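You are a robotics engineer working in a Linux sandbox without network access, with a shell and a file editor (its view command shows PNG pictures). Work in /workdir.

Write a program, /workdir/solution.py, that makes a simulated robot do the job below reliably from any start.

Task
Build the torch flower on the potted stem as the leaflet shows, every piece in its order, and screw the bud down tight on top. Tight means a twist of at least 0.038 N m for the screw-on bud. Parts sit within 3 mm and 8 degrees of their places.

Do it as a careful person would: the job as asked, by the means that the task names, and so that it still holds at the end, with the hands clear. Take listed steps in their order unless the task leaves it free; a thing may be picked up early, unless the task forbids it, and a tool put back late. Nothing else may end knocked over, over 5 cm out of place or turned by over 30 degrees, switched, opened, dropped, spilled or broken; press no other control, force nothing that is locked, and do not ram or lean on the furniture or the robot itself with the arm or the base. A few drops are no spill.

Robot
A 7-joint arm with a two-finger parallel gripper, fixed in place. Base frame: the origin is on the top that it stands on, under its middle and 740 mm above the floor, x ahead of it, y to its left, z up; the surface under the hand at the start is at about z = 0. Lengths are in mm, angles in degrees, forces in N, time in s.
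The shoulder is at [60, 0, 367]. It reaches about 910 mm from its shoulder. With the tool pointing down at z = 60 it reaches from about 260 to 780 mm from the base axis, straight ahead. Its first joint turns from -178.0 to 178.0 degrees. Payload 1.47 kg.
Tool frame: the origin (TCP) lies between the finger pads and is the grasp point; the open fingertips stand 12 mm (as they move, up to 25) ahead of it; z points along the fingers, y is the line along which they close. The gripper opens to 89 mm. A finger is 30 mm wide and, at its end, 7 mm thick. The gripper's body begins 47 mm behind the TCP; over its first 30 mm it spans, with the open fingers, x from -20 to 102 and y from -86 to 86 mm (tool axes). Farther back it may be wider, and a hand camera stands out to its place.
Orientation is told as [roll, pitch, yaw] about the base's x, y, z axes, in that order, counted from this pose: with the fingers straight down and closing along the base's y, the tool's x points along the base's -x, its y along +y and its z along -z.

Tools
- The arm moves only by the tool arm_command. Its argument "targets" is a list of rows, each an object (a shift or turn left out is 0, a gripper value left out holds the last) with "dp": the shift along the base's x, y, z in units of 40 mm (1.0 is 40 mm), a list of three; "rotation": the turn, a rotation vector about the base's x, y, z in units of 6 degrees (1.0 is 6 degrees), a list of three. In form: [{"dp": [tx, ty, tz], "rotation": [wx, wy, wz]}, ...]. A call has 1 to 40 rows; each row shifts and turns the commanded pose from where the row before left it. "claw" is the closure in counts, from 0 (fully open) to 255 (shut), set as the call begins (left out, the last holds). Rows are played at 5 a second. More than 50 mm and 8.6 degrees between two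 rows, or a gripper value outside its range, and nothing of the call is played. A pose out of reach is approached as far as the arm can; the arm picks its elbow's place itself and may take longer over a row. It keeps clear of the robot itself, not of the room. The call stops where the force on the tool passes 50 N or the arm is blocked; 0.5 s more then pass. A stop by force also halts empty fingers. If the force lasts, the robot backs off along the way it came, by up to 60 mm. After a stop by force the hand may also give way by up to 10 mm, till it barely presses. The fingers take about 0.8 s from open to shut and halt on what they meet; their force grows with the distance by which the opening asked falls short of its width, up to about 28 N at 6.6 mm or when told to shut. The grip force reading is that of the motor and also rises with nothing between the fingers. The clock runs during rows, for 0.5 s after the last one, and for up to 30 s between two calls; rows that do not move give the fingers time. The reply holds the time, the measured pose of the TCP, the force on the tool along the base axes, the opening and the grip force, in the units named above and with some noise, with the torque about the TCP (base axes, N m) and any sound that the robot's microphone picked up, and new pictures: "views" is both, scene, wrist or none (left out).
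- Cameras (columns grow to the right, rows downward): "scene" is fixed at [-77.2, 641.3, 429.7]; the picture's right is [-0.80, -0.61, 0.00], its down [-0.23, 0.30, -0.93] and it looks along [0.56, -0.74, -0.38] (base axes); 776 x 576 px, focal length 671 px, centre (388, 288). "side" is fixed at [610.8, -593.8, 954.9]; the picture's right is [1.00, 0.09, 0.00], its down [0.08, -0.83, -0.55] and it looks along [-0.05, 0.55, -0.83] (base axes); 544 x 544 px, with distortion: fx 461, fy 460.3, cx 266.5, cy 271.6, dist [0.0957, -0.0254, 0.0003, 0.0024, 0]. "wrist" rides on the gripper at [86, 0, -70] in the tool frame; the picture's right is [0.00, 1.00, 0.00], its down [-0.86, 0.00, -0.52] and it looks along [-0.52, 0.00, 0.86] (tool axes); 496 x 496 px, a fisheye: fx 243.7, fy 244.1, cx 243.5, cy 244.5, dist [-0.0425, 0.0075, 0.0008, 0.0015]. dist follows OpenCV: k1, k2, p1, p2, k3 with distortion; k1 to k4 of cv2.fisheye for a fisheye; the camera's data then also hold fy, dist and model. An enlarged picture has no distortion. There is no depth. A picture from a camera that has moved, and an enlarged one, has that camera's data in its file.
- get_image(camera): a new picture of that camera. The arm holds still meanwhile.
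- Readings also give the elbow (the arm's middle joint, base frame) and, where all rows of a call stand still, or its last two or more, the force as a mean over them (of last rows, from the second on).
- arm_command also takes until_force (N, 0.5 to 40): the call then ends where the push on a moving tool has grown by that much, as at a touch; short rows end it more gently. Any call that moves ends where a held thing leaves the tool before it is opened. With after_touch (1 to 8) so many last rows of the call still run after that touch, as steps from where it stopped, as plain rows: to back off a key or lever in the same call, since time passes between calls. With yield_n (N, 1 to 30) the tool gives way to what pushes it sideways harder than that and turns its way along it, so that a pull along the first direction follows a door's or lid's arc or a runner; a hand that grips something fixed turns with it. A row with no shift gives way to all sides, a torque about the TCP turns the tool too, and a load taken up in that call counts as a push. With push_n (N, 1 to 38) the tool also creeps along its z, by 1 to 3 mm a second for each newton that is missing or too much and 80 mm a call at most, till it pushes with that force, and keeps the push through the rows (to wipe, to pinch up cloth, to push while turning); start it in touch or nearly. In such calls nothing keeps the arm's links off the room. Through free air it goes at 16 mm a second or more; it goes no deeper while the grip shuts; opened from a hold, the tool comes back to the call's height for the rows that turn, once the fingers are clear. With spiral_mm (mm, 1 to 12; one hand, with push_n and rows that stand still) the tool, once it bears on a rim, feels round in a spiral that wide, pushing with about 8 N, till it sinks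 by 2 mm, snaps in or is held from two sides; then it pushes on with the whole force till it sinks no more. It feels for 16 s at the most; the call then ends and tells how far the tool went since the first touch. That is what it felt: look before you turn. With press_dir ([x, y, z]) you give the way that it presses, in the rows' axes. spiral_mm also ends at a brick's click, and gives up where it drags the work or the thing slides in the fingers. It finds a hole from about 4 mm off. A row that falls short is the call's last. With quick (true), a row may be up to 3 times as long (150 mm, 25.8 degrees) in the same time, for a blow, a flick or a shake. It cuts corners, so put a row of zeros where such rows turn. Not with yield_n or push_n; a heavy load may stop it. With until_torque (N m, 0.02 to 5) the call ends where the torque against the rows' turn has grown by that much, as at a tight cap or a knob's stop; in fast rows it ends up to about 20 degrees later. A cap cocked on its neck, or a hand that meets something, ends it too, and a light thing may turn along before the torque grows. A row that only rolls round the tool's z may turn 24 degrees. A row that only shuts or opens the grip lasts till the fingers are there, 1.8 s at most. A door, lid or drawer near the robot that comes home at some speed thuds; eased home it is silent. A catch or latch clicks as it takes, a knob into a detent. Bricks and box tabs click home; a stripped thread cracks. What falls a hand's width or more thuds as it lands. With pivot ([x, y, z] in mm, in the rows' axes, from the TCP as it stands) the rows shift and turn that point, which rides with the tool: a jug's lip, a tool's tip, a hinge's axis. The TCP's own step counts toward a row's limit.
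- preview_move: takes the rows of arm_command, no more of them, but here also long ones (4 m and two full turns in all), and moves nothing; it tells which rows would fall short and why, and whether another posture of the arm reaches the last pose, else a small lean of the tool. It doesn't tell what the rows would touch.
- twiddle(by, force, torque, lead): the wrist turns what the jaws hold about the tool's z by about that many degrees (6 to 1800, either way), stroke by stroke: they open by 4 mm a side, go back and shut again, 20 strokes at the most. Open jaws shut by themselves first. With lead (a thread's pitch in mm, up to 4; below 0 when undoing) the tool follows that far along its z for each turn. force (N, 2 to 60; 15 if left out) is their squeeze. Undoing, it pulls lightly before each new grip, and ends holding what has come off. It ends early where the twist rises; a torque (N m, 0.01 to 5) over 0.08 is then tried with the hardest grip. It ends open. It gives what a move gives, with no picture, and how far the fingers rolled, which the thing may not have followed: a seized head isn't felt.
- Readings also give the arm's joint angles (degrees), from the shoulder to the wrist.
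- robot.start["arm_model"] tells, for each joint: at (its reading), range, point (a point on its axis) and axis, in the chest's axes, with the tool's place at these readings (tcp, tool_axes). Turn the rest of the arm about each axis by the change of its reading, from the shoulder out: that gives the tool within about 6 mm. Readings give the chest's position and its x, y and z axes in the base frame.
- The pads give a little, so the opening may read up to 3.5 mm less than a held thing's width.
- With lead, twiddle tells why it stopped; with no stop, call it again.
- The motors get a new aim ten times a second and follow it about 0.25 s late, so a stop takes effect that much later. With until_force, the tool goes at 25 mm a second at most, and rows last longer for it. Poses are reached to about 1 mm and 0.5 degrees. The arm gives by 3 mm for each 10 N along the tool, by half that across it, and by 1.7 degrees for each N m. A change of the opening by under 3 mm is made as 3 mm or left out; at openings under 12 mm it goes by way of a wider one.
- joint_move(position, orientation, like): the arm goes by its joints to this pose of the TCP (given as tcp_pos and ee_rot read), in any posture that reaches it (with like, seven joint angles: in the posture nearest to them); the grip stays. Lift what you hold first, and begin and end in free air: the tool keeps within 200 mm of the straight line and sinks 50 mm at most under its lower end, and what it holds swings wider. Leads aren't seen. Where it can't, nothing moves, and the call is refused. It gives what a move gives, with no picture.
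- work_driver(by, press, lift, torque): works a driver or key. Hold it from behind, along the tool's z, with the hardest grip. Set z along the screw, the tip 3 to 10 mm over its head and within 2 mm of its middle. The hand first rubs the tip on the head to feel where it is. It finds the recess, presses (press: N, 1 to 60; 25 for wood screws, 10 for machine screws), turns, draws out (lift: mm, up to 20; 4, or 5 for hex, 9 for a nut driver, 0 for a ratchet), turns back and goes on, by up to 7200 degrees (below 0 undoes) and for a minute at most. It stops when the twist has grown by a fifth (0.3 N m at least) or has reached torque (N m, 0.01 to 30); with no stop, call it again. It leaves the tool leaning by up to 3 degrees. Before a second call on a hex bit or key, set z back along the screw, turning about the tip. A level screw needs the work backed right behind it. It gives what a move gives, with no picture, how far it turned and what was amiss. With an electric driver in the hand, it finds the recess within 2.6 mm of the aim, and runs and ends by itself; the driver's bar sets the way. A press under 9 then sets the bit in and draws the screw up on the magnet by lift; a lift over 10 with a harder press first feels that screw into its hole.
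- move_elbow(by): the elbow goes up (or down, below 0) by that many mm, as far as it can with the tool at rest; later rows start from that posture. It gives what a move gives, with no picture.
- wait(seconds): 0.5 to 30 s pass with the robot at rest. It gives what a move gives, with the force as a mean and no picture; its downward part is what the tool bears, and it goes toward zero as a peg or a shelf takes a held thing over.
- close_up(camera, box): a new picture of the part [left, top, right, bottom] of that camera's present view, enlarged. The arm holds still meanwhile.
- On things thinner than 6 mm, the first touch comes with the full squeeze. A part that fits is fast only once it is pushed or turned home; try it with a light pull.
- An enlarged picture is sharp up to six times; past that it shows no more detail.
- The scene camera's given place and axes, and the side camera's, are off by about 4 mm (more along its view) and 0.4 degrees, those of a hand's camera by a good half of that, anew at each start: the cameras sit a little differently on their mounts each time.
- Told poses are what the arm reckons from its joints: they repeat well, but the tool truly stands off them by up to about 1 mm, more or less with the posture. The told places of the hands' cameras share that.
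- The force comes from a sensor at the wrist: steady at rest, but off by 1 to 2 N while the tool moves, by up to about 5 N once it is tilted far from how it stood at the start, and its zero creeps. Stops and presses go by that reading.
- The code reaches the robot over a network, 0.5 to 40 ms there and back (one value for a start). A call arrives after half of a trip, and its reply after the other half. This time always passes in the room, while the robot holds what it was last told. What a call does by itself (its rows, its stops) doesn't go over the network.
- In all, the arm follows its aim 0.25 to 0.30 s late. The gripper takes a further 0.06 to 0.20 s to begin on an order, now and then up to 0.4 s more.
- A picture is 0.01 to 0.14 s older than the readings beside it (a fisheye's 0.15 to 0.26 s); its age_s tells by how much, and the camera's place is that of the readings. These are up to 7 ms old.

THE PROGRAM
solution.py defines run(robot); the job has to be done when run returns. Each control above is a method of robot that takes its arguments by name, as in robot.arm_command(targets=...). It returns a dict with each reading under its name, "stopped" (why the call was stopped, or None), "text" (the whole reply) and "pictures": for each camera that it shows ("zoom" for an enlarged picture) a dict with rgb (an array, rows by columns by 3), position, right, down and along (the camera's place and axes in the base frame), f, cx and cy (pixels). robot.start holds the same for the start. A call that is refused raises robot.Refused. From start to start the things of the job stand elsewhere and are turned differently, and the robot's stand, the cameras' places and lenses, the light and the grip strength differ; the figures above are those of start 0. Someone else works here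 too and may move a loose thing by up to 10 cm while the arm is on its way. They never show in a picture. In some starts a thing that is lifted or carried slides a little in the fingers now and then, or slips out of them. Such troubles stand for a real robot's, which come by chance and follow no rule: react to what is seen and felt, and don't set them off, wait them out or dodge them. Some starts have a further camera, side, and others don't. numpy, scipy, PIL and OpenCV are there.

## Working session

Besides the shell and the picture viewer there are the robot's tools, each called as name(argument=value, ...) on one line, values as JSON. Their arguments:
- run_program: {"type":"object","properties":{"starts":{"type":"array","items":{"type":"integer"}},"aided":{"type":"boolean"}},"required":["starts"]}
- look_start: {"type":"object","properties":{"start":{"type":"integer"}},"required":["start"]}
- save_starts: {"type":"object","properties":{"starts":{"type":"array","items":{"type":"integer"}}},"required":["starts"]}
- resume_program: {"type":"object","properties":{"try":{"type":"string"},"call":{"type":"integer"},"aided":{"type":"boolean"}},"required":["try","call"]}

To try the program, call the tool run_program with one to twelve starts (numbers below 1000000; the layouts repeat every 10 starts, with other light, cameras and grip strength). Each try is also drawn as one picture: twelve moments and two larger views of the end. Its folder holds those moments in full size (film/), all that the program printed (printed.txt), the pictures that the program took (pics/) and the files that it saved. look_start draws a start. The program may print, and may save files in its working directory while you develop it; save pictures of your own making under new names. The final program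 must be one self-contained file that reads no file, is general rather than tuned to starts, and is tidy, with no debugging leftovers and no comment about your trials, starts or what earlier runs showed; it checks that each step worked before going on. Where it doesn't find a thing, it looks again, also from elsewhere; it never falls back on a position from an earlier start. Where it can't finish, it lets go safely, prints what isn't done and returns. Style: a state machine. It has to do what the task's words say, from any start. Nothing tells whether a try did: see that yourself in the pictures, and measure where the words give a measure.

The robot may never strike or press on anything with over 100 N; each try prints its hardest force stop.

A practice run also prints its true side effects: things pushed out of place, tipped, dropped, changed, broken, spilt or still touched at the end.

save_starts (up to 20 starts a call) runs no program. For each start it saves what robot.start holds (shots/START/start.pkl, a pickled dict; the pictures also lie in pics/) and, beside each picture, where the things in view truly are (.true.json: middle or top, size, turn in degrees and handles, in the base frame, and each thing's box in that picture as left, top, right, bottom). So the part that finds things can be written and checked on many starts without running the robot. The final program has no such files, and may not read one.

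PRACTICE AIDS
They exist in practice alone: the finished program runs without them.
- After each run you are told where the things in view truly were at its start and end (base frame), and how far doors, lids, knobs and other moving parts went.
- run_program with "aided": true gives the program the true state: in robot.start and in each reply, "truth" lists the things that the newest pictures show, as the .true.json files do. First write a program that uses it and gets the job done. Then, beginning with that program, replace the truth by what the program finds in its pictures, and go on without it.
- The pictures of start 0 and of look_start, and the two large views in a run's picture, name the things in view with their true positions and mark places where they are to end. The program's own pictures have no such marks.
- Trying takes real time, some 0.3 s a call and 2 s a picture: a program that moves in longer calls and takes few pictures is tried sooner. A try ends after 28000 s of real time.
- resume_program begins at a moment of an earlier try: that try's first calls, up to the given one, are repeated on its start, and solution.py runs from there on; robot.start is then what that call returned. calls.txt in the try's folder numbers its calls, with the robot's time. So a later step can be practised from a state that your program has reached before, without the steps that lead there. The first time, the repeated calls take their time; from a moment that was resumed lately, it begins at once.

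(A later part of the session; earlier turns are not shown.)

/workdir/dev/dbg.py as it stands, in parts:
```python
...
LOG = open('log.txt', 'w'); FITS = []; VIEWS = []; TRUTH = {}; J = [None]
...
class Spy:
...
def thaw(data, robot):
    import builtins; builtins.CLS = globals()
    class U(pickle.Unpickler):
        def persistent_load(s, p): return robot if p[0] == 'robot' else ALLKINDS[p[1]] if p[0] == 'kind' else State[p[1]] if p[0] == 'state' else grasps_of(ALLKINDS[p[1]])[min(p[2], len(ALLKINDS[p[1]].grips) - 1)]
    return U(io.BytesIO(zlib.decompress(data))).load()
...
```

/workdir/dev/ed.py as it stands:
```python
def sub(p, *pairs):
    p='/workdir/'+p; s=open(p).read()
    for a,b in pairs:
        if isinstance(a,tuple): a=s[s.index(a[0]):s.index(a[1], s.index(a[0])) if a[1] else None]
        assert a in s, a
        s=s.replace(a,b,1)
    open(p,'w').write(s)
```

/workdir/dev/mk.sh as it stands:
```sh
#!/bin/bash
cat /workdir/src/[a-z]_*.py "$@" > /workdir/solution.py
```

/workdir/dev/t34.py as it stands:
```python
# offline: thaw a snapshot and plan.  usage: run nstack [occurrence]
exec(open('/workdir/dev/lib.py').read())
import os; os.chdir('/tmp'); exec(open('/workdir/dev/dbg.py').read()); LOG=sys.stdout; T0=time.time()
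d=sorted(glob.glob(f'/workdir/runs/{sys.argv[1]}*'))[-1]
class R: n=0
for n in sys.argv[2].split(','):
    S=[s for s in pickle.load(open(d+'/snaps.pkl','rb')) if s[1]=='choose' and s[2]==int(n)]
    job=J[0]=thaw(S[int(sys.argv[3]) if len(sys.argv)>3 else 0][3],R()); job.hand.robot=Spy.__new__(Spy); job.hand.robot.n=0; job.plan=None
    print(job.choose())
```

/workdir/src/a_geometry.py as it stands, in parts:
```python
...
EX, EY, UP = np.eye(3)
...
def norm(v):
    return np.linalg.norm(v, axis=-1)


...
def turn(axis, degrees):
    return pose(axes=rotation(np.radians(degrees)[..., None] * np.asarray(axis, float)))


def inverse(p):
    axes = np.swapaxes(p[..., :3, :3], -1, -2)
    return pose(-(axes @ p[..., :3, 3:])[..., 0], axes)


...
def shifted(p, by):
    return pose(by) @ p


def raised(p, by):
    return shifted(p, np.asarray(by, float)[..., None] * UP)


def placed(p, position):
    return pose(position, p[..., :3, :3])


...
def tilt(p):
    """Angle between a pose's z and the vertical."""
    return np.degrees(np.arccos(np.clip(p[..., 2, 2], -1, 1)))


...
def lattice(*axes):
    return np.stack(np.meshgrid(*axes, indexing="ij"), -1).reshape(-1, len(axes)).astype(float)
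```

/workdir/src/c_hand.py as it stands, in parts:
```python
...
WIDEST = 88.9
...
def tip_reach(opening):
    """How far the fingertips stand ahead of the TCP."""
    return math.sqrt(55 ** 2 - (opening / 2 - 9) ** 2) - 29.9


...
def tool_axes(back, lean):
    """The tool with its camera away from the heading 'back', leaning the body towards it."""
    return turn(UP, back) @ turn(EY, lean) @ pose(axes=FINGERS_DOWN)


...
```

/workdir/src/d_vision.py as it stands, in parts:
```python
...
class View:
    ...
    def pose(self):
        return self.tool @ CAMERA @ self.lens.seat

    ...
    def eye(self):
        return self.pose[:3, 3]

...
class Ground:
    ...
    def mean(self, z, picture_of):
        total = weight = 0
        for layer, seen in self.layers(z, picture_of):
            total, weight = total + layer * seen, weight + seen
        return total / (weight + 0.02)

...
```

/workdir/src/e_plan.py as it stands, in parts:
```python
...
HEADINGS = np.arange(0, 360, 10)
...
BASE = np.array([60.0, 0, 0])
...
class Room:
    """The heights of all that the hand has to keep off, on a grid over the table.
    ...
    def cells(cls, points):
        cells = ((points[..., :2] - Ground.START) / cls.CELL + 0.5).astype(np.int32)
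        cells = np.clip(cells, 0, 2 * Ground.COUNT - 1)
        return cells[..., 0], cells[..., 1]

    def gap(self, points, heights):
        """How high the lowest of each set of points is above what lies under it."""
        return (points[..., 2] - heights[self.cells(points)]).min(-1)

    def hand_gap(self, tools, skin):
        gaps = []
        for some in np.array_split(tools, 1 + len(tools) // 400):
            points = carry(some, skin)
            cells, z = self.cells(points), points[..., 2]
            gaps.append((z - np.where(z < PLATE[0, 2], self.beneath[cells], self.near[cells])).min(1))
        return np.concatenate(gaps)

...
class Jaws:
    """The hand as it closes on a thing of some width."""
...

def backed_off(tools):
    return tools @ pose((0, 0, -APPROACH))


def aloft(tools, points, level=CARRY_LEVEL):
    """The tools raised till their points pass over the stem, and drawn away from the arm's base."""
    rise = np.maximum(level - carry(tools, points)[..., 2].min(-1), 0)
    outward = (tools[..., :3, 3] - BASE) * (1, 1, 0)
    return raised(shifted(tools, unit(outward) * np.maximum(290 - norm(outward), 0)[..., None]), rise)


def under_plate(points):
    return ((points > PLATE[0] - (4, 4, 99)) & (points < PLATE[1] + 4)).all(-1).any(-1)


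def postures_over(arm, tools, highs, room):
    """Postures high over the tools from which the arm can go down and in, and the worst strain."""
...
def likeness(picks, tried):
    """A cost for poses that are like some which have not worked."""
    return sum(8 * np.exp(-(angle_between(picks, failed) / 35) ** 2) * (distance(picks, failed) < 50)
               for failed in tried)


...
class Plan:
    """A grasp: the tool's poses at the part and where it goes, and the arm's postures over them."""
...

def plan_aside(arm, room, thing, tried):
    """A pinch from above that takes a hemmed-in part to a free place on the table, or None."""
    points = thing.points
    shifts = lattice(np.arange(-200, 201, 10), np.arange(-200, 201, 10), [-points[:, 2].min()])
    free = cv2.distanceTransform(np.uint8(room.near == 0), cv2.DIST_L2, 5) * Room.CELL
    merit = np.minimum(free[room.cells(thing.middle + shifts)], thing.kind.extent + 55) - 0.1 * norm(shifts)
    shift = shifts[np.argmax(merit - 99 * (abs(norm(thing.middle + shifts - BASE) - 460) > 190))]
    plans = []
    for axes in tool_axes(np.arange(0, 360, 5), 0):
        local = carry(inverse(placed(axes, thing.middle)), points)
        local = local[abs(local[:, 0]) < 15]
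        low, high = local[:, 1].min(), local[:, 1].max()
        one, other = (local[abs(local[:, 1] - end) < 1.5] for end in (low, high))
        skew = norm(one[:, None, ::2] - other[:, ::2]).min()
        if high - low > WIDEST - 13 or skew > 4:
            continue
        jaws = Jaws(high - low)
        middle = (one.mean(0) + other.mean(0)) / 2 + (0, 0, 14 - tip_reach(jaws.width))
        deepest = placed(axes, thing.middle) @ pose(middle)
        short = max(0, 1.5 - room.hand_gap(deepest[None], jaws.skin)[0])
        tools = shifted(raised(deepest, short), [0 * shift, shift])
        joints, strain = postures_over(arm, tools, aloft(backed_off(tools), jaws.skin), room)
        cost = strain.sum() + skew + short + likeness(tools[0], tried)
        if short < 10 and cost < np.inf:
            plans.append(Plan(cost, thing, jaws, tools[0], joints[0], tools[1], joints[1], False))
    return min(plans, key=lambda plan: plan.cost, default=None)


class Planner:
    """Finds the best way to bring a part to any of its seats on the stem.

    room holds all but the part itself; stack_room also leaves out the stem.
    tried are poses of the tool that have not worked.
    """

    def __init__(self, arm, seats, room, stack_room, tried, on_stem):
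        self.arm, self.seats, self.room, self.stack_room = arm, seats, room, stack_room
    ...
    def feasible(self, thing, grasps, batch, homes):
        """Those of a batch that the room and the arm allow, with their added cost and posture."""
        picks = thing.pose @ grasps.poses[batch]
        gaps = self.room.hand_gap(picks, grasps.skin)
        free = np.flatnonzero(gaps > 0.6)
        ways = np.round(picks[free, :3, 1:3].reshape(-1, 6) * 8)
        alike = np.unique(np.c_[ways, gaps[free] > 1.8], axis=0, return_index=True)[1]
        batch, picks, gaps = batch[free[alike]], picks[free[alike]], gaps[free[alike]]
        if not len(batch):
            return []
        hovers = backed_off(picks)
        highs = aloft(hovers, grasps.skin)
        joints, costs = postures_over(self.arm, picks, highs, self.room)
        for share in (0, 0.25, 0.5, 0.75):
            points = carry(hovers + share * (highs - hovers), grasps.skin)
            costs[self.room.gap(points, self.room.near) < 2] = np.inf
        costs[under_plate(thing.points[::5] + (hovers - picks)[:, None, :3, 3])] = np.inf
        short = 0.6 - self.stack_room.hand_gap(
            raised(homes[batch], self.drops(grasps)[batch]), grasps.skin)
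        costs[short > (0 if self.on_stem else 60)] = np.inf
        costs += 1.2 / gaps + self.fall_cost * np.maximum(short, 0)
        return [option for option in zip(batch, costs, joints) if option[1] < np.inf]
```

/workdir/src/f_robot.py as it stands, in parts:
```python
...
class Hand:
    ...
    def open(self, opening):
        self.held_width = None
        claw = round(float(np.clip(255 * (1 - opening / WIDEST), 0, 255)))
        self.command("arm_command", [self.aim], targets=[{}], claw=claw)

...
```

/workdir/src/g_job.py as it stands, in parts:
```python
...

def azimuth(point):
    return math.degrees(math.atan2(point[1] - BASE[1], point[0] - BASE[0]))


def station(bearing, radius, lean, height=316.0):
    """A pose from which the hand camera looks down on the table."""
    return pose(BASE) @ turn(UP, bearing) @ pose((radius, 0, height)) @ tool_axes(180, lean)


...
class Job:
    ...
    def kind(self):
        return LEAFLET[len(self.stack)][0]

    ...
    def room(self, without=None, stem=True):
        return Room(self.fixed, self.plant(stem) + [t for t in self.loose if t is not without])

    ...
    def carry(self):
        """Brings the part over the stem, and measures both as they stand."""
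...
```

```bash
cd /workdir && cat src/d_vision.py | head -c 29500
```

```text
# ---------------------------------------------------------------------------------------------
# Seeing.  Parts are found by colour, then their meshes are drawn onto the pictures' edges.
# ---------------------------------------------------------------------------------------------

WOOD = np.array([0.18, -0.35])
PART_COLOURS = ("green", "yellow", "pink", "beige")


def above(value, level, softness):
    return np.clip((value - level) / softness + 0.5, 0, 1)


def colour_map(a, b, colour):
    """How well the log chroma a (red to green) and b (blue to green) suit a colour family."""
    off_wood = b + 1.95 * a
    if colour == "green":
        return above(-a, -0.02, 0.15) * above(-off_wood, 0.5, 0.3) * above(-b, 0.1, 0.2)
    if colour == "yellow":
        return above(a, 0.02, 0.1) * above(-off_wood, 0.42, 0.3)
    if colour == "pink":
        return above(off_wood, 0.65, 0.3) * above(b, -0.25, 0.2)
    if colour == "beige":
        return (above(off_wood, 0.05, 0.06) * above(-off_wood, -0.5, 0.2) * above(a, 0.085, 0.04)
                * above(a + b, -0.115, 0.08) * above(-a, -0.33, 0.08))
    if colour == "clay":
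        return above(a, 0.45, 0.2) * above(-b, 0.25, 0.2) * above(off_wood, 0.3, 0.2)
    if colour == "pot":
        soil = above(-abs(a + 0.02), -0.11, 0.06) * above(-abs(b + 0.06), -0.15, 0.08)
        return np.maximum(colour_map(a, b, "clay"), soil)
    if colour == "stem":
        return np.maximum(colour_map(a, b, "green"), above(b, -0.2, 0.15) * above(-a, -0.2, 0.1))
    if colour == "blue":
        return above(b - a, 0.15, 0.1) * above(b, 0, 0.1)
    return above(a, 0.07, 0.04) * above(-b, 0.21, 0.06) * above(-abs(off_wood), -0.35, 0.1)


def sample(image, pixels):
    pixels = pixels.astype(np.float32)
    return cv2.remap(image, pixels[..., 0], pixels[..., 1], cv2.INTER_LINEAR)


def disc(radius):
    return cv2.getStructuringElement(cv2.MORPH_ELLIPSE, (2 * int(radius) + 1,) * 2)


class Lens:
    """What is learnt about the hand camera: its true seat and its colour cast."""

    def __init__(self):
        self.seat, self.cast, self.calibrated = np.eye(4), np.zeros(2), False

    def learn_cast(self, views):
        wood = np.concatenate([view.chroma(smooth(view))[view.colour("wood") * view.unhidden() > 0.5]
                               for view in views])
        if len(wood):
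            self.cast = self.cast + np.median(wood, 0) - WOOD


def blurred(rgb):
    return cv2.GaussianBlur(rgb.astype(np.float32), (0, 0), 0.8)


@functools.lru_cache(12)
def smooth(view):
    return blurred(view.rgb)


class View:
    """A picture of the hand camera, with the tool's pose and opening when it was taken."""

    def __init__(self, picture, tool, opening, lens):
        self.rgb, self.tool, self.opening, self.lens = picture["rgb"], tool, opening, lens
        self.size = np.array(self.rgb.shape[1::-1])
        self.focal = np.array([picture["f"], picture.get("fy", picture["f"])])
        self.centre = np.array([picture["cx"], picture["cy"]]) - 0.5
        fisheye = picture.get("model") == "fisheye"
        self.fisheye = np.r_[picture["dist"][::-1], 1] if fisheye else None
        self.maps = {}

    @property
    def pose(self):
        return self.tool @ CAMERA @ self.lens.seat

    @property
    def eye(self):
        return self.pose[:3, 3]

    def project(self, points):
        where = self.pose
        p = (points - where[:3, 3]) @ where[:3, :3]
        if self.fisheye is None:
            return p[..., :2] / np.maximum(p[..., 2:], 1) * self.focal + self.centre
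        off_axis = norm(p[..., :2]) + 1e-9
        angle = np.arctan2(off_axis, p[..., 2])
        scale = angle * np.polyval(self.fisheye, angle ** 2) / off_axis
        return p[..., :2] * scale[..., None] * self.focal + self.centre

    def rays(self, pixels):
        p = (pixels - self.centre) / self.focal
        depth = np.ones(p.shape[:-1])
        if self.fisheye is not None:
            angle = off_axis = norm(p) + 1e-9
            for _ in range(6):
                angle = off_axis / np.polyval(self.fisheye, angle ** 2)
            depth = off_axis / np.tan(angle)
        return unit(np.concatenate([p, depth[..., None]], -1)) @ self.pose[:3, :3].T

    def on_level(self, pixels, z):
        rays = self.rays(pixels)
        return self.eye + rays * (z - self.eye[2]) / np.minimum(rays[..., 2:], -0.05)

    def pixel_size(self, point):
        across = unit(np.cross(point - self.eye, self.pose[:3, 0]))
        return 1 / (norm(self.project(point + across) - self.project(point)) + 1e-9)

    def chroma(self, rgb):
        log = np.log(rgb + 4)
        return log[..., ::2] - log[..., 1:2] - self.lens.cast.astype(np.float32)

    def colour(self, colour):
        if self.maps.get(colour, (None,))[0] is not self.lens.cast:
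            lit = above(smooth(self).max(-1), 30 if colour == "beige" else 7, 6)
            share = colour_map(*np.moveaxis(self.chroma(smooth(self)), -1, 0), colour) * lit
            self.maps[colour] = self.lens.cast, np.uint8(255 * share)
        return self.maps[colour][1] / np.float32(255)

    def behind_hand(self, points):
        return behind_hand(carry(inverse(self.tool), points), self.opening,
                           (CAMERA @ self.lens.seat)[:3, 3])

    def unhidden(self):
        """The pixels that show the room and not the hand."""
        if "room" not in self.maps:
            rays = self.rays(lattice(*(np.arange(2, n, 4) for n in self.size)))
            shown = ~self.behind_hand(self.eye + 300 * rays) & (rays @ self.pose[:3, 2] > 0.5)
            shown = cv2.erode(shown.reshape(self.size[0] // 4, -1).T.astype(np.uint8), disc(1))
            self.maps["room"] = cv2.resize(shown, tuple(self.size))
        return self.maps["room"]

    def shows(self, point):
        return sample(self.unhidden(), self.project(point)[None, None])[0, 0] > 0.5

    def silhouette(self, mesh, where):
        """The mesh's pixels, the places of its vertices and which of its quads face one way."""
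        pixels = self.project(carry(where, mesh.vertices))
        corners = pixels[mesh.quads]
        one, other = corners[:, 2] - corners[:, 0], corners[:, 3] - corners[:, 1]
        facing = one[:, 0] * other[:, 1] > one[:, 1] * other[:, 0]
        mask = np.zeros(self.size[::-1], np.uint8)
        near = (corners.max(1) > 0).all(1) & (corners.min(1) < self.size).all(1)
        for quad in np.round(np.clip(corners[facing & near], -2000, 2000) * 16).astype(np.int32):
            cv2.fillConvexPoly(mask, quad, 1, cv2.LINE_8, 4)
        return mask, pixels, facing

    def covered_by(self, things):
        bits = np.packbits(np.zeros(self.size[::-1], np.uint8))
        for thing in things:
            key = (thing.kind.name, thing.pose.tobytes())
            if key not in self.maps:
                self.maps[key] = np.packbits(self.silhouette(thing.kind.mesh, thing.pose)[0])
            bits |= self.maps[key]
        return cv2.dilate(np.unpackbits(bits, count=self.size.prod()).reshape(self.size[::-1]), disc(3))


def behind_hand(points, opening, eye=CAMERA[:3, 3]):
    """Which points, given in the tool's frame, the hand hides from its camera."""
    way = points - eye + 1e-9
    hidden = np.zeros(points.shape[:-1], bool)
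    for low, high in np.concatenate([finger_boxes(opening), BODY_BOXES[:2]]):
        a, b = (low - 0.7 - eye) / way, (high + 0.7 - eye) / way
        enter, leave = np.minimum(a, b).max(-1), np.maximum(a, b).min(-1)
        hidden |= (enter < leave) & (enter > 0) & (enter < 1)
    return hidden


def outline(view, mesh, where, blocked):
    """Visible points of a mesh's outline, with their pixels and outward normals."""
    mask, pixels, facing = view.silhouette(mesh, where)
    turning = np.flatnonzero(facing[mesh.neighbours[:, 0]] != facing[mesh.neighbours[:, 1]])
    runs = np.diff(pixels[mesh.edges[turning]], axis=1)[:, 0]
    lengths = np.minimum(norm(runs), 2000) + 1e-9
    ends = np.cumsum(lengths)
    marks = np.arange(1, lengths.sum(), np.clip(math.sqrt(mask.sum()) / 25, 2, 6))
    i = np.searchsorted(ends, marks)
    back = ((ends[i] - marks) / lengths[i])[:, None]
    first, second = mesh.vertices[mesh.edges[turning[i]].T]
    points = carry(where, first * back + second * (1 - back))
    at, normals = view.project(points), unit(runs[i][:, ::-1] * [1, -1])
    inward = pixels[mesh.quads[mesh.neighbours[turning[i]]]].mean((1, 2)) - at
    normals *= -np.sign(np.sum(normals * inward, -1, keepdims=True))
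    x, y = np.clip(np.round(at + 2.2 * normals), 0, view.size - 1).astype(int).T
    seen = ((at > 4) & (at < view.size - 5)).all(1) & (mask[y, x] == 0) & (blocked[y, x] == 0)
    seen &= ~view.behind_hand(points)
    return points[seen], at[seen], normals[seen]


def edge_planes(view, kind, where, reach, blocked):
    """Looks for the picture's edge within reach (mm) of each point of the outline.

    Returns rows of: the point, the direction in which its edge was sought, how far away it
    lies (mm), how plain it is (0 to 1) and the size of a pixel there.
    """
    points, at, normals = outline(view, kind.mesh, where, blocked)
    if len(points) < 5:
        return np.zeros((0, 9))
    pull = np.stack([np.sum((view.project(points + 0.1 * e) - at) * normals, -1) * 10
                     for e in np.eye(3)], -1)
    pixel = 1 / (norm(pull) + 1e-9)
    span = max(2, math.ceil(reach / np.median(pixel))) + 3
    steps = np.arange(-span, span + 1.0)
    lines = at[:, None] + normals[:, None] * steps[:, None]
    side = normals[:, None, ::-1] * [1.2, -1.2]
    profile = sum(sample(smooth(view), lines + k * side) for k in (-1, 0, 1)) / 3
    slope = norm(profile[:, 2:] - profile[:, :-2])
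    before, here, after = slope[:, :-2], slope[:, 1:-1], slope[:, 2:]
    colour = sample(view.colour(kind.colour), lines)
    inside, outside = colour[:, :-4], colour[:, 4:]
    plain = (here >= before) & (here > after)
    plain = plain * here / (here + 8) * (0.04 + 0.3 * inside + 0.66 * np.maximum(inside - outside, 0))
    best = np.arange(len(at)), (plain * np.exp(-(steps[2:-2] / (span - 2)) ** 2)).argmax(1)
    bulge = np.minimum(before[best] - 2 * here[best] + after[best], -1e-6)
    offset = steps[2:-2][best[1]] + np.clip((before[best] - after[best]) / (2 * bulge), -0.5, 0.5)
    return np.c_[points, unit(pull), offset * pixel, plain[best], pixel]


def robust_step(columns, rows, reach, known, spread):
    """The change of the unknowns that best closes the gaps, heeding what is known of them."""
    gaps, noise = rows[:, 6], np.hypot(0.25, 0.7 * rows[:, 8])
    step = np.zeros(len(known))
    for _ in range(4):
        miss = (gaps - columns @ step) / np.maximum(0.35 * reach, noise)
        weight = rows[:, 7] / (3 * noise ** 2 * (1 + miss ** 2))
        step = np.linalg.solve(columns.T @ (columns * weight[:, None]) + np.diag(spread ** -2.0),
                               columns.T @ (weight * gaps) - known / spread ** 2)
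    return step


class Fit(Thing):
    """A part's pose, drawn onto the edges of pictures from a guess.

    spread: how far the guess may be off, as turns (degrees) and shifts (mm) along the frame's axes.
    match:  the share of the visible outline that lies on an edge of the part's colour.
    Each of several pictures may be off by a little shift of its own, as the arm's readings are.
    """

    def __init__(self, kind, guess, views, reach, spread, others=(), frame=np.eye(4)):
        super().__init__(kind, guess)
        start, axes, self.match = self.middle, frame[:3, :3], 0.0
        slack = [0.2 + norm(start - view.eye) / 1000 if views[1:] else 0.01 for view in views]
        spread = np.r_[np.radians(spread[:3]), spread[3:], np.repeat(slack, 3)]
        blocked, shifts = [view.covered_by(others) for view in views], np.zeros((len(views), 3))
        for reach in np.geomspace(reach, 0.6, 4 + int(reach)):
            found = [edge_planes(view, kind, shifted(self.pose, shift), reach, mask)
                     for view, shift, mask in zip(views, shifts, blocked)]
            if sum(map(len, found)) < 12:
                self.match = 0.0
                return
            rows, middle = np.concatenate(found), self.middle
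            columns = np.c_[np.cross(rows[:, :3] - middle, rows[:, 3:6]) @ axes, rows[:, 3:6] @ axes,
                            block_diag(*(edges[:, 3:6] for edges in found))]
            known = np.r_[rotation_vector(self.pose[:3, :3] @ guess[:3, :3].T) @ axes,
                          (middle - start) @ axes, shifts.ravel()]
            step = robust_step(columns, rows, reach, known, spread)
            self.pose = (pose(middle + axes @ step[3:6], rotation(axes @ step[:3]))
                         @ shifted(self.pose, -middle))
            shifts += step[6:].reshape(-1, 3)
            close = np.abs(rows[:, 6] - columns @ step) < 0.4 + 0.7 * rows[:, 8]
            self.match = np.mean(close * np.minimum(rows[:, 7] / 0.15, 1))


def calibrate(lens, pot, sightings):
    """Finds the camera's true seat, and the pot, from pictures of the stem and the pot."""
    total = np.zeros(8)
    spread = np.r_[[math.radians(0.3)] * 3, [2.5] * 3, 10, 10]
    for reach in (7, 5, 4, 3, 2, 1, 0.6, 0.5):
        rows, columns = [], []
        for kind, view in sightings:
            found = edge_planes(view, kind, pot, reach, view.covered_by(()))
            ways, axes = found[:, 3:6], view.pose[:3, :3]
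            rows.append(found)
            columns.append(np.c_[-np.cross(found[:, :3] - view.eye, ways) @ axes,
                                 -ways @ axes, ways[:, :2]])
        rows, columns = np.concatenate(rows), np.concatenate(columns)
        step = robust_step(columns, rows, reach, total, spread)
        total += step
        lens.seat, pot = pose(total[3:6], rotation(total[:3])), shifted(pot, (*step[6:], 0))
    lens.calibrated = True
    return pot


def blobs(view, colour, others=()):
    """Patches of a colour on the wood: (middle, radius, area, log chroma of their pixels)."""
    room = view.unhidden() * (1 - view.covered_by(others))
    colour_share = view.colour(colour) * room
    if colour == "beige":
        colour_share = cv2.blur(colour_share, (7, 7))
    mask = (colour_share > 0.5).astype(np.uint8)
    count, labels, stats, _ = cv2.connectedComponentsWithStats(cv2.dilate(mask, disc(2)))
    found = []
    for label in range(1, count):
        x, y, width, height, area = stats[label]
        if area < 30:
            continue
        window = np.s_[max(y - 8, 0):y + height + 8, max(x - 8, 0):x + width + 8]
        own = (labels[window] == label).astype(np.uint8)
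        ring = (cv2.dilate(own, disc(6)) - cv2.dilate(own, disc(2))) * room[window]
        if np.sum(ring * view.colour("wood")[window]) <= 0.4 * ring.sum():
            continue
        rows, columns = np.nonzero(own & mask[window])
        points = view.on_level(np.c_[columns + window[1].start, rows + window[0].start], 22)
        middle = (points.min(0) + points.max(0)) / 2
        area = len(points) * view.pixel_size(middle) ** 2
        radius = norm(points - middle).max()
        faint = area < 300 or np.sum(ring * colour_share[window]) > 0.17 * ring.sum()
        if 40 < area < 30000 and not (colour == "beige" and faint):
            found.append((middle, radius, area, view.chroma(blurred(view.rgb[window]))[rows, columns]))
    return found


def worth_enlarging(view, known, around):
    """Balls (middle, radius) that hold the patches which may be parts or the pot."""
    sizes = {"green": (0, 200), "yellow": (0, 70), "pink": (0, 250), "beige": (11, 45), "pot": (35, 90)}
    patches = [middle for colour, (least, most) in sizes.items()
               for middle, radius, _, _ in blobs(view, colour, known if colour != "pot" else ())
               if least < radius < most and norm((middle - view.eye)[:2]) < 520
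               and (around is None or norm((middle - around)[:2]) < 220)]
    patches, tiles = np.reshape(patches, (-1, 3)), []
    while len(patches) and len(tiles) < 9:
        together = norm(patches[:, None] - patches) < 100
        group = together[(together.sum(1) - norm(patches - view.eye) / 1000).argmax()]
        middle = (patches[group].min(0) + patches[group].max(0)) / 2
        tiles.append((middle, norm(patches[group] - middle).max() + 70))
        patches = patches[~group]
    return tiles


def orientations(kind):
    """Turns that cover every way in which a part may lie."""
    count = np.arange(300)
    lean, towards = np.degrees(np.arccos(1 - count / 149.6)), count * 137.508
    keep = lean < (95 if kind.two_way else 181)
    tips = turn(np.c_[np.cos(np.radians(towards)), np.sin(np.radians(towards)), 0 * lean], lean)
    yaws = np.arange(0, 360 / kind.folds - 1, 12 if kind.folds < 3 else 15) if kind.folds else [0]
    return (tips[keep, None] @ turn(UP, yaws)).reshape(-1, 4, 4) @ pose(-kind.middle)


def guesses(kind, views, middle, radius, others):
    """The poses around a place whose silhouettes best cover the part's colour in all views."""
    side, cell = 32, kind.cell
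    across = np.arange(-radius, radius, max(cell, 2.0))
    places = lattice(middle[0] + across, middle[1] + across, np.arange(5, 48, max(cell, 2.0)))
    half = int((1.42 * radius + 30) / cell) + side // 2 + 2
    frames, votes = [], 0
    for view in views:
        away = unit(middle - view.eye)
        frame = pose(view.eye, squared_up([view.pose[:3, 0] - away * (away @ view.pose[:3, 0]),
                                           np.cross(away, view.pose[:3, 0]), away]))
        depth = norm(middle - view.eye)
        steps = (np.arange(4 * half) + 0.5 - 2 * half) * cell / 2
        pixels = view.project(carry(frame, lattice(steps, steps, [depth]))).reshape(4 * half, -1, 2)
        valid = view.unhidden() * (1 - view.covered_by(others))
        evidence = cv2.resize(sample((2 * view.colour(kind.colour) - 1) * valid, pixels),
                              (2 * half, 2 * half), interpolation=cv2.INTER_AREA)
        local = carry(inverse(frame), places)
        spots = np.round(local[:, :2] / local[:, 2:] * depth / cell).astype(int) + half
        spots = np.clip(spots, side // 2, 2 * half - side // 2 - 1)
        votes = votes + cv2.dilate(evidence, disc(2))[spots[:, 0], spots[:, 1]]
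        frames.append((frame, depth, evidence, spots))
    likely = np.flatnonzero(votes > max(0.75 * np.max(votes), 0.9))
    if not len(likely):
        return []
    turns = orientations(kind)
    likely = likely[::1 + len(likely) * len(turns) // 12_000_000]
    points = np.float32(kind.points[::1 + len(kind.points) // 900])
    scores = 0
    for frame, depth, evidence, spots in frames:
        local = carry(np.float32(inverse(frame) @ pose(middle) @ turns), points)
        cells = np.clip(local[..., :2] / local[..., 2:] * float(depth / cell) + side / 2, 0, side - 1)
        shapes = np.zeros((len(turns), side, side), np.float32)
        shapes[(np.arange(len(turns))[:, None], *cells.astype(np.int8).transpose(2, 0, 1))] = 1
        shapes = shapes.reshape(-1, side)
        grown = cv2.dilate(shapes, np.ones((3, 3)))
        shapes = (shapes + cv2.erode(grown, np.ones((3, 3)))) / 2
        corners, which = np.unique(spots[likely] - side // 2, axis=0, return_inverse=True)
        windows = np.lib.stride_tricks.sliding_window_view(evidence, (side, side))
        windows = windows[corners[:, 0], corners[:, 1]].reshape(len(corners), -1)
        score = shapes.reshape(len(turns), -1) @ (windows + 0.25 * np.abs(windows)).T
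        score -= 0.6 * (grown - shapes).reshape(len(turns), -1) @ np.maximum(windows, 0).T
        scores = scores + score[:, which.ravel()]
    lowest = np.float32((turns[:, 2, :3] @ points.T).min(1) + turns[:, 2, 3])[:, None] + np.float32(places[likely, 2])
    scores[(lowest < -5 - cell) | (lowest > BOARD_TOP + 10 + cell)] = -np.inf
    poses = pose(places[likely[scores.argmax(1)]]) @ turns
    scores, chosen = scores.max(1), []
    order = np.argsort(-scores)[:np.isfinite(scores).sum()]
    standing = order[tilt(turns[order]) < 1]
    for candidates, most in ((standing, 2), (order[scores[order] > max(0, 0.7 * scores.max())][:300], 7)):
        for i in candidates:
            if len(chosen) < most and all(misfit(kind, poses[i], other)[1] > 22 for other in chosen):
                chosen.append(poses[i])
    return chosen


def spins(kind):
    """The turns about the bore that leave a part looking the same."""
    count = kind.folds or 36
    return turn(UP, np.arange(count) * 360 / count)


def flips(kind):
    over = pose(kind.middle) @ turn(EY, 180) @ pose(-kind.middle)
    return np.array([np.eye(4), over][:1 + kind.two_way])


def misfit(kind, p, q):
    """How far (mm, degrees) two poses of a part are from looking the same."""
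    moves = inverse(p) @ q @ (spins(kind)[:, None] @ flips(kind)).reshape(-1, 4, 4)
    angles = angle_between(moves, np.eye(4)) if kind.folds else tilt(moves)
    return norm(carry(moves[0], kind.middle[None])[0] - kind.middle), angles.min()


def stands_out(thing, views, others):
    """Tells whether the colour of a part ends at its outline, as it would not on a cloth."""
    beyond = total = 0
    for view in views:
        mask = view.silhouette(thing.kind.mesh, thing.pose)[0]
        ring = cv2.dilate(mask, disc(3 + 3 / view.pixel_size(thing.middle))) - cv2.dilate(mask, disc(1))
        ring = ring * view.unhidden() * (1 - view.covered_by(others))
        beyond, total = beyond + np.sum(ring * view.colour(thing.kind.colour)), total + ring.sum()
    return beyond < 0.35 * total


def closest(views, point):
    """The views that show a point, the sharpest first."""
    return sorted((view for view in views if view.shows(point)), key=lambda view: view.pixel_size(point))


def find_part(kind, views, others, around=None):
    """The best fit of a part among the coloured patches that other things don't explain."""
    patches = [(norm(patch[0] - view.eye), view, *patch) for view in views
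               for patch in blobs(view, kind.colour, others)]
    tried, best, enough = [], None, 0.6
    for _, view, middle, radius, area, chroma in sorted(patches, key=lambda patch: patch[0]):
        own_area = area * np.mean(norm(chroma - kind.tint) < 0.25 + 0.15 * norm(kind.tint))
        if own_area < 0.1 * kind.extent ** 2 or not 0.4 * kind.extent < radius < 220:
            continue
        if around is not None and norm(middle[:2] - around[:2]) > 160 + radius:
            continue
        if any(norm(middle - place) < 0.5 * size + 12 for place, size in tried):
            continue
        spaced = []
        for candidate in [view] + closest(views, middle):
            if all(norm(candidate.eye - taken.eye) > 25 for taken in spaced):
                spaced.append(candidate)
        if len(spaced) < 2:
            continue
        tried.append((middle, radius))
        roam = max(radius - 0.6 * kind.extent, 0) + 22
        for guess in guesses(kind, spaced[:3], middle, roam, others):
            stands = tilt(guess) < 1
            fit = Fit(kind, guess, spaced[:4], 1.5 + 0.8 * kind.cell,
                      (0.5, 0.5, 15, 10, 10, 10) if stands else (15, 15, 15, 10, 10, 10), others)
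            resting = -5 < fit.points[:, 2].min() < BOARD_TOP + 14
            merit = fit.match + 0.05 * (tilt(fit.pose) < 3)
            if resting and merit > enough and stands_out(fit, spaced[:4], others):
                best, enough = fit, merit
            if enough > 0.95:
                return best
    return best


class Ground:
    """Pictures laid out on level planes, for the things that are found from above."""

    CELL, START, COUNT = 4.0, -1000.0, 520

    def __init__(self, views):
        self.views = views
        self.steps = self.START + self.CELL * np.arange(self.COUNT)

    def layers(self, z, picture_of):
        """For each view, one of its maps laid on the level z, and how well it sees each cell."""
        points = lattice(self.steps, self.steps, [z]).reshape(self.COUNT, self.COUNT, 3)
        for view in self.views:
            pixels = view.project(points)
            seen = sample(view.unhidden(), pixels) * (view.eye[2] / norm(points - view.eye)) ** 3
            yield sample(picture_of(view), pixels), seen.astype(np.float32)

    def mean(self, z, picture_of):
        total = weight = 0
        for layer, seen in self.layers(z, picture_of):
            total, weight = total + layer * seen, weight + seen
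        return total / (weight + 0.02)

    def place(self, scores):
        return self.steps[list(np.unravel_index(scores.argmax(), scores.shape))]

    def pots(self):
        """The likeliest places of the pot: a disc of its colours with wood around it."""
        radii = np.hypot(*np.mgrid[-18:19, -18:19]) * self.CELL
        inside, outside = (radii < POT_RADIUS) & (radii > 20), (radii > 56) & (radii < 72)
        kernel = inside / inside.sum() - 2 * outside / outside.sum()
        scores = cv2.filter2D(self.mean(SOIL, lambda view: view.colour("pot")), -1, kernel)
        for _ in range(4):
            best = np.unravel_index(scores.argmax(), scores.shape)
            yield pose((*self.place(scores), 0))
            cv2.circle(scores, best[::-1], 12, -1, -1)

    def boards(self):
        """The boards, as (pose, half sizes): rectangles of wood that is lighter than around it."""
        def shade(view):
            wood = cv2.erode(view.colour("wood"), disc(1))
            return np.dstack([np.log(smooth(view)[..., 1] + 4), wood])

        slopes, weight = 0, 0.05
        for layer, seen in self.layers(BOARD_TOP, shade):
            seen = cv2.erode(seen * layer[..., 1], disc(1))
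            slope = np.dstack(np.gradient(layer[..., 0]))
            slope *= (0.15 / np.maximum(norm(slope), 0.15) * seen)[..., None]
            slopes, weight = slopes + slope, weight + seen
        slopes = (slopes / weight[..., None]).astype(np.float32)
        found = []
        for _ in BOARD_SIZES:
            options = [self.rectangle(slopes, yaw) for yaw in np.arange(0, 90, 3.0)]
            yaw = max(options, key=lambda option: option[0])[3]
            options = [self.rectangle(slopes, yaw + more) for more in np.arange(-2, 2.1, 0.5)]
            score, where, halves, _ = max(options, key=lambda option: option[0])
            if score > 0.02:
                found.append((where, halves))
                local = carry(inverse(where), lattice(self.steps, self.steps, [0]))[:, :2]
                slopes[(np.abs(local) < halves + 10).all(1).reshape(slopes.shape[:2])] = 0
        return found

    def rectangle(self, slopes, yaw):
        frame, size = turn(UP, yaw), (self.COUNT, self.COUNT)
        cells = (carry(frame, lattice(self.steps, self.steps, [0]))[:, 1::-1] - self.START) / self.CELL
        turned = sample(slopes, cells.reshape(size + (2,))) @ frame[:2, :2].astype(np.float32)
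        options = []
        for sides in (*BOARD_SIZES, *(sides[::-1] for sides in BOARD_SIZES)):
            nx, ny = (round(side / self.CELL) for side in sides)
            along_y, along_x = cv2.blur(turned[..., 0], (ny, 1)), cv2.blur(turned[..., 1], (1, nx))
            edges = [np.roll(along_y, nx // 2, 0), -np.roll(along_y, nx // 2 - nx, 0),
                     np.roll(along_x, ny // 2, 1), -np.roll(along_x, ny // 2 - ny, 1)]
            scores = (sum(np.sqrt(np.maximum(edge, 0)) for edge in edges) / 4) ** 2
            middle = self.place(scores) + np.array([nx % 2, ny % 2]) * self.CELL / 2
            options.append((scores.max(), frame @ pose((*middle, 0)), np.array(sides) / 2, yaw))
        return max(options, key=lambda option: option[0])

    def furniture(self):
        """Heights of what is neither wood nor a part: cloths are low, the rest counts as wall."""
        def seen_as(*colours):
            best = 0
            for layer, seen in self.layers(0, lambda view: sum(map(view.colour, colours))):
                best = np.maximum(best, cv2.blur(layer, (3, 3)) * (seen > 0.08))
            return (best > 0.6).astype(np.uint8)

        taken = cv2.morphologyEx(1 - seen_as("wood"), cv2.MORPH_OPEN, disc(9))
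        cloth = cv2.morphologyEx(seen_as("yellow", "blue"), cv2.MORPH_OPEN, disc(5))
        return np.where(cv2.dilate(cloth, disc(4)), 85.0 * cv2.dilate(taken, disc(4)), 1000.0 * taken)
```

```bash
cd /workdir && cat src/d_vision.py | tail -c +29501; cat dev/lib.py; cat dev/ed.py
```

```text
import glob,pickle,sys,time,json
for f in sorted(glob.glob('/workdir/src/[a-z]_*.py')): exec(compile(open(f).read(),f,'exec'))
sys.path.insert(0,'/workdir/dev'); from sheet import sheet
np.set_printoptions(precision=2, suppress=True, linewidth=170)
def mkview(l,lens):
    p=l['pic']; told=pose(p['position'],squared_up([p['right'],p['down'],p['along']]))
    v=View(p,told@inverse(CAMERA),l['last']['grip_width'],lens); v.tag=l['tag']; return v
def overlay(v,things,im=None,col=(0,255,255)):
    im=v.rgb.copy() if im is None else im
    for t in things:
        for p in outline(v,t.kind.mesh,t.pose,np.zeros(v.size[::-1],np.uint8))[1]: im[int(round(p[1])),int(round(p[0]))]=col; im[int(round(p[1]))+1,int(round(p[0]))]=col
    return im
KINDS={k.name:k for k in [MOSS,BOW,LEAVES,SLEEVE,CALYX,LARGE_WHORL,MEDIUM_WHORL,SMALL_WHORL,WIDE_CUP,MEDIUM_CUP,NARROW_CUP,BUD,POT,STEM]}
class Log:
    def __init__(s,name):
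        d=glob.glob(f'/workdir/runs/{name}*')[-1]; s.d=pickle.load(open(d+'/log.pkl','rb')); s.lens=Lens(); s.lens.seat=s.d['seat']; s.lens.cast=s.d['cast']; s.c={}
        s.n=len(s.d['views']); s.fits=s.d['fits']
    def __getitem__(s,i):
        if i not in s.c:
            r=s.d['views'][i]; v=View({**r['pic'],'rgb':cv2.imdecode(r['pic']['rgb'],1)},r['tool'],r['opening'],s.lens); v.id=i; v.truth=r['truth']; v.state=r['state']; s.c[i]=v
        return s.c[i]
    def wide(s,i): return s.d['views'][i]['pic'].get('model')=='fisheye'
    def showfits(s,ids,out='/workdir/v/a.png',cols=4,size=400):
        ims=[];lab=[]
        for i in ids:
            f=s.fits[i]
            for j in f['views']:
                k=KINDS[f['kind']]
                im=overlay(s[j],[Thing(k,f['guess'])],col=(0,0,255)); ims.append(overlay(s[j],[Thing(k,f['pose'])],im)); lab.append(f"#{i} v{j} {f['kind']} {f['match']:.2f}")
        sheet(ims,out,cols,size,lab)
def sub(p, *pairs):
    p='/workdir/'+p; s=open(p).read()
    for a,b in pairs:
        if isinstance(a,tuple): a=s[s.index(a[0]):s.index(a[1], s.index(a[0])) if a[1] else None]
        assert a in s, a
        s=s.replace(a,b,1)
    open(p,'w').write(s)
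```

```bash
cd /workdir && cat > dev/t35.py <<'E'
exec(open('/workdir/dev/lib.py').read())
import os; os.chdir('/tmp'); exec(open('/workdir/dev/dbg.py').read()); LOG=sys.stdout; T0=time.time()
d=sorted(glob.glob(f'/workdir/runs/{sys.argv[1]}*'))[-1]
class R: n=0
S=[s for s in pickle.load(open(d+'/snaps.pkl','rb')) if s[1]=='choose' and s[2]==int(sys.argv[2])]
job=J[0]=thaw(S[0][3],R()); job.hand.robot=Spy.__new__(Spy); job.hand.robot.n=0; job.plan=None
thing=[t for t in job.loose if t.kind is job.kind][0]; room=job.room(thing); arm=job.hand.arm
print(thing.middle, tilt(thing.pose), thing.pose[:3,2], thing.points[:,2].min())
points=thing.points
for a,axes in zip(np.arange(0, 360, 5),tool_axes(np.arange(0, 360, 5), 0)):
        local = carry(inverse(placed(axes, thing.middle)), points)
        local = local[abs(local[:, 0]) < 15]
        low, high = local[:, 1].min(), local[:, 1].max()
        one, other = (local[abs(local[:, 1] - end) < 1.5] for end in (low, high))
        skew = norm(one[:, None, ::2] - other[:, ::2]).min()
        jaws = Jaws(high - low)
        middle = (one.mean(0) + other.mean(0)) / 2 + (0, 0, 14 - tip_reach(jaws.width))
        deepest = placed(axes, thing.middle) @ pose(middle)
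        short = max(0, 1.5 - room.hand_gap(deepest[None], jaws.skin)[0])
        if a<180: print(a, round(high-low,1), round(skew,1), middle, round(short,1))
c=Room.cells(thing.middle); im=room.near[c[0]-60:c[0]+60,c[1]-60:c[1]+60]
im=np.dstack([np.uint8(np.clip(im*6,0,255))]*3)
x,y=Room.cells(points); im[x-c[0]+60,y-c[1]+60]=(255,0,255)
cv2.imwrite('/workdir/v/a.png',cv2.resize(im,None,fx=4,fy=4,interpolation=0))
E
python dev/t35.py 026_start40 13
```

```text
[452.   22.2  11. ] 88.08874219775379 [0.6 0.8 0. ] -1.9159432873463285
0 48.4 18.5 [ 0.5 -2.6 -8.9] 140.6
5 45.9 18.7 [ 2.  -2.8 -9.2] 140.4
10 41.3 17.0 [ 2.2 -1.8 -9.7] 138.2
15 37.2 15.8 [  2.3  -0.8 -10.2] 133.6
20 34.5 14.8 [  2.6  -0.4 -10.2] 140.0
25 31.4 0.6 [ -0.5   0.3 -10.8] 140.5
30 30.1 0.4 [ -0.7   0.3 -10.8] 140.4
35 28.8 0.2 [ -1.    0.2 -11. ] 140.4
40 27.7 0.4 [ -0.9   0.2 -10.9] 140.6
45 26.8 0.3 [ -0.8   0.1 -10.9] 140.2
50 26.0 0.4 [ -0.9   0.  -10.9] 140.6
55 26.4 0.3 [ -1.1  -0.1 -11. ] 140.1
60 27.2 0.3 [ -1.1  -0.2 -10.9] 140.6
65 28.3 0.3 [ -0.8  -0.2 -10.9] 140.5
70 29.5 0.2 [ -0.9  -0.2 -10.8] 116.0
75 30.7 0.9 [ -0.8  -0.4 -10.7] 124.7
80 32.4 3.0 [ -0.4  -0.3 -10.6] 100.4
85 36.0 15.6 [  2.8   0.8 -10.1] 100.9
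90 39.5 16.3 [  2.3   1.4 -10. ] 108.5
95 43.9 17.6 [ 2.2  2.5 -9.4] 134.2
100 47.3 19.4 [ 1.1  2.6 -8.8] 166.8
105 49.6 17.1 [ 0.   2.5 -8.7] 164.9
110 52.4 17.6 [-1.7  2.  -8.5] 163.5
115 54.2 13.9 [-2.1  1.7 -8.2] 167.4
120 55.6 11.3 [-2.2  1.3 -7.9] 167.2
125 56.6 6.6 [-2.   1.1 -7.8] 167.8
130 57.1 2.5 [-1.8  0.8 -7.7] 167.3
135 57.3 0.2 [-0.5  0.5 -7.6] 167.5
140 57.0 0.1 [-0.1  0.4 -7.6] 167.4
145 57.2 0.1 [ 0.3  0.5 -7.6] 164.6
150 57.3 0.5 [ 1.4  0.7 -7.8] 167.3
155 56.9 4.4 [ 1.9  1.  -7.8] 136.3
160 56.2 9.0 [ 2.2  1.3 -7.9] 110.6
165 55.0 12.6 [ 2.2  1.6 -8. ] 111.0
170 53.4 16.3 [ 1.9  1.8 -8.2] 130.9
175 51.0 17.4 [ 0.8  2.3 -8.7] 131.2
```

View /workdir/v/a.png

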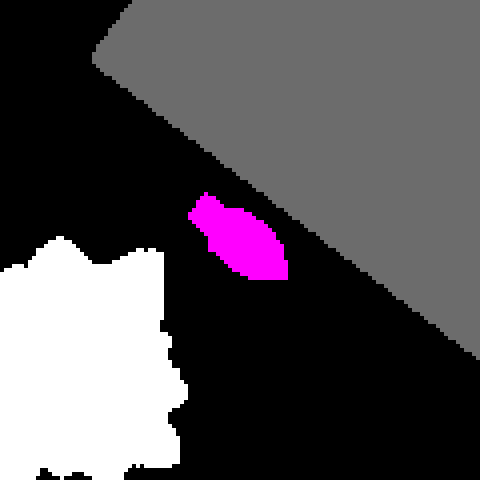

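```bash
cd /workdir && python - <<'E'
exec(open('dev/ed.py').read())
sub('src/e_plan.py',
(('def plan_aside','class Planner'),'''def approaches(arm, room, thing, picks, skin):
    """Postures over each pick, and the strain of coming in from there (infinite: no way)."""
    hovers = backed_off(picks)
    highs = aloft(hovers, skin)
    joints, strain = postures_over(arm, picks, highs, room)
    for share in (0, 0.25, 0.5, 0.75):
        strain[room.gap(carry(hovers + share * (highs - hovers), skin), room.near) < 2] = np.inf
    strain[under_plate(thing.points[::5] + (hovers - picks)[:, None, :3, 3])] = np.inf
    return joints, strain


def way_out(room, thing):
    """The shift that takes a part to a roomy place on the table, not far off."""
    steps = np.arange(-300, 301, 10)
    shifts = lattice(steps, steps, [-thing.points[:, 2].min()])
    places = thing.middle + shifts
    merit = -0.1 * norm(shifts) - 999 * (abs(norm(places - BASE) - 460) > 170)
    for height, wanted in ((0, thing.kind.extent + 55), (60, 170)):
        free = cv2.distanceTransform(np.uint8(room.near <= height), cv2.DIST_L2, 5) * Room.CELL
        merit += np.minimum(free[room.cells(places)], wanted)
    return shifts[merit.argmax()]


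def plan_aside(arm, room, thing, tried):
    """Any pinch from above that takes a hemmed-in part to a roomy place, or None."""
    shift, plans = way_out(room, thing), []
    for back, lean in itertools.product(HEADINGS, (0, 20, 40, -20, -40)):
        frame = placed(tool_axes(back, lean), thing.middle)
        local = carry(inverse(frame), thing.points)
        local = local[abs(local[:, 0]) < 15]
        low, high = local[:, 1].min(), local[:, 1].max()
        one, other = (local[abs(local[:, 1] - end) < 1.5] for end in (low, high))
        skew = norm(one[:, None, ::2] - other[:, ::2]).min()
        if high - low > WIDEST - 13 or skew > 4:
            continue
        jaws = Jaws(high - low)
        deepest = frame @ pose((one.mean(0) + other.mean(0)) / 2 + (0, 0, 14 - tip_reach(jaws.width)))
        short = max(0, 1.5 - room.hand_gap(deepest[None], jaws.skin)[0])
        if short > 11:
            continue
        tools = shifted(raised(deepest, short), [0 * shift, shift])
        joints, strain = approaches(arm, room, thing, tools, jaws.skin)
        cost = strain.sum() + skew + short / 2 + abs(lean) / 20 + likeness(tools[0], tried)
        if cost < np.inf:
            plans.append(Plan(cost, thing, jaws, tools[0], joints[0], tools[1], joints[1], False))
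    return min(plans, key=lambda plan: plan.cost, default=None)


'''),
(('        hovers = backed_off(picks)\n        highs = aloft(hovers, grasps.skin)','        short = 0.6'),'''        joints, costs = approaches(self.arm, self.room, thing, picks, grasps.skin)
'''))
E
time python dev/t34.py 026_start40 13,6,1; python dev/lg.py 026_start40 'CHOOSE 6' 'CHOOSE 7' | cut -c1-200 | head -30
```

```text
CHOOSE 13 screw-on bud real 1s
State.SEARCH
CHOOSE 6 calyx real 7s
  plan cost 13.8 lean 38 wtilt 38 contact 2.2 drop 0 brush 1.0 width 16 pick [335.1, 306.2, 52.0]
State.REACH
CHOOSE 1 ribbon bow real 10s
  plan cost 9.8 lean 38 wtilt 38 contact 6.6 drop 51 brush 0.0 width 21.0 pick [280.9, 154.0, 48.5]
State.REACH

CHOOSE 6 calyx
  plan cost 11.8 lean 38 wtilt 38 contact 2.2 drop 0 width 16 pick [335.1,306.2,52.0] |REACH
  fit#206 calyx 0.98 moved [0.3,-0.5,0.3] 0.1deg err[2.9,-2.3,-0.0] tilt 0.1/0 yawerr 0.8 |PICK |CARRY
  fit#207 calyx 0.96 moved [-0.3,-0.0,0.1] 5.3deg err[-2.3,-0.1,-0.4] tilt 3.1/3 yawerr 1.1
  fit#208 stem 0.68 moved [-1.2,1.7,-0.2] 0.0deg err[-0.7,-0.5] |THREAD |RELEASE |INSPECT
  fit#209 calyx 0.92 moved [1.5,-0.8,0.3] 1.0deg err[-1.2,-0.3,0.3] tilt 0.5/0 yawerr 0.7
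real	0m11.904s
user	0m11.783s
sys	0m0.248s
```

```bash
cd /workdir && python - <<'E'
s=open('dev/t35.py').read()
s=s[:s.index('points=thing.points')]+'''
print('pot',job.pot[:2,3], 'shift', way_out(room,thing)); shift=way_out(room,thing)
for back, lean in itertools.product(HEADINGS, (0, 20, 40, -20, -40)):
        frame = placed(tool_axes(back, lean), thing.middle)
        local = carry(inverse(frame), thing.points)
        local = local[abs(local[:, 0]) < 15]
        low, high = local[:, 1].min(), local[:, 1].max()
        one, other = (local[abs(local[:, 1] - end) < 1.5] for end in (low, high))
        skew = norm(one[:, None, ::2] - other[:, ::2]).min()
        if high - low > WIDEST - 13 or skew > 4:
            continue
        jaws = Jaws(high - low)
        deepest = frame @ pose((one.mean(0) + other.mean(0)) / 2 + (0, 0, 14 - tip_reach(jaws.width)))
        short = max(0, 1.5 - room.hand_gap(deepest[None], jaws.skin)[0])
        if short>30: continue
        tools = shifted(raised(deepest, short), [0 * shift, shift])
        joints, strain = approaches(arm, room, thing, tools, jaws.skin)
        print(back,lean,round(high-low,1),round(skew,1),round(short,1),strain)
'''
open('dev/t35.py','w').write(s)
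E
python dev/t35.py 026_start40 13
```

```text
[452.   22.2  11. ] 88.08874219775379 [0.6 0.8 0. ] -1.9159432873463285
pot [514.3 -68.7] shift [-150.  -210.     1.9]
50 40 26.0 0.4 28.9 [0.9 1.4]
60 40 27.2 0.3 28.9 [0.7 1.6]
70 20 29.5 0.2 26.7 [0.2 1. ]
70 40 29.9 0.7 29.1 [0.5 1.9]
130 40 57.1 2.5 11.4 [1.8 inf]
140 40 57.0 0.1 10.7 [2.1 inf]
150 40 57.3 0.5 10.5 [inf inf]
230 -40 26.0 0.4 28.9 [0.1 0.4]
240 -40 27.2 0.3 28.9 [0.2 0.4]
250 -20 29.5 0.2 26.7 [0.2 1. ]
250 -40 29.9 0.7 29.1 [0.2 0.5]
310 -20 57.1 2.5 10.7 [0.6 inf]
310 -40 57.1 2.5 26.7 [0.6 inf]
320 -20 57.0 0.1 8.6 [0.6 inf]
320 -40 57.0 0.1 26.8 [0.8 inf]
330 -20 57.3 0.5 8.5 [0.6 inf]
330 -40 57.3 0.5 26.7 [1.3 inf]
```

```bash
cd /workdir && python - <<'E'
exec(open('dev/ed.py').read())
sub('src/g_job.py',(('def azimuth','def station'),''))
sub('src/e_plan.py',
('def backed_off(tools):','''def azimuth(point):
    return math.degrees(math.atan2(point[1] - BASE[1], point[0] - BASE[0]))


def backed_off(tools):'''),
('"""The shift that takes a part to a roomy place on the table, not far off."""','"""The move that takes a part to a roomy place on the table, turning it with the arm."""'),
('    return shifts[merit.argmax()]\n','''    place = places[merit.argmax()]
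    return pose(place) @ turn(UP, azimuth(place) - azimuth(thing.middle)) @ pose(-thing.middle)
'''),
('shift, plans = way_out(room, thing), []','move, plans = way_out(room, thing), []'),
('tools = shifted(raised(deepest, short), [0 * shift, shift])','tools = np.array([np.eye(4), move]) @ raised(deepest, short)'))
E
time python dev/t34.py 026_start40 13; grep -n "CHOOSE 13" runs/026_start40*/log.txt | head -3; cat dev/res.py
```

```text
CHOOSE 13 screw-on bud real 1s
  ASIDE 8.675379139070039 57.0470226534876 [449.7, 23.6, 26.9] [301.2, -185.2, 28.8]
State.REACH
1000:CHOOSE 13 screw-on bud real 1318s
1010:CHOOSE 13 screw-on bud real 1330s
1020:CHOOSE 13 screw-on bud real 1338s
# usage: res.py run state nstack [occurrence] [stop_at] [extra files...]  -> builds solution.py that resumes there
import sys,glob,pickle,base64,os
d=sorted(glob.glob(f'/workdir/runs/{sys.argv[1]}*'))[-1]
S=[s for s in pickle.load(open(d+'/snaps.pkl','rb')) if s[1]==sys.argv[2] and s[2]==int(sys.argv[3])]
s=S[int(sys.argv[4]) if len(sys.argv)>4 else 0]
open('/workdir/dev/_res.py','w').write(f"RESUME = ({s[0]}, {s[1]!r}, {base64.b64encode(s[3])!r})\nSTOP_AT = {sys.argv[5] if len(sys.argv)>5 else 99}\n")
os.system('bash /workdir/dev/mk.sh /workdir/dev/dbg.py /workdir/dev/_res.py '+' '.join(sys.argv[6:]))
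print('try',os.path.basename(d),'call',s[0],len(S),'occurrences',len(s[3]))
real	0m5.372s
user	0m5.452s
sys	0m0.171s
```

```bash
cd /workdir && python dev/res.py 026_start40 choose 13 0
```

```text
try 026_start40 call 692 13 occurrences 43510
```

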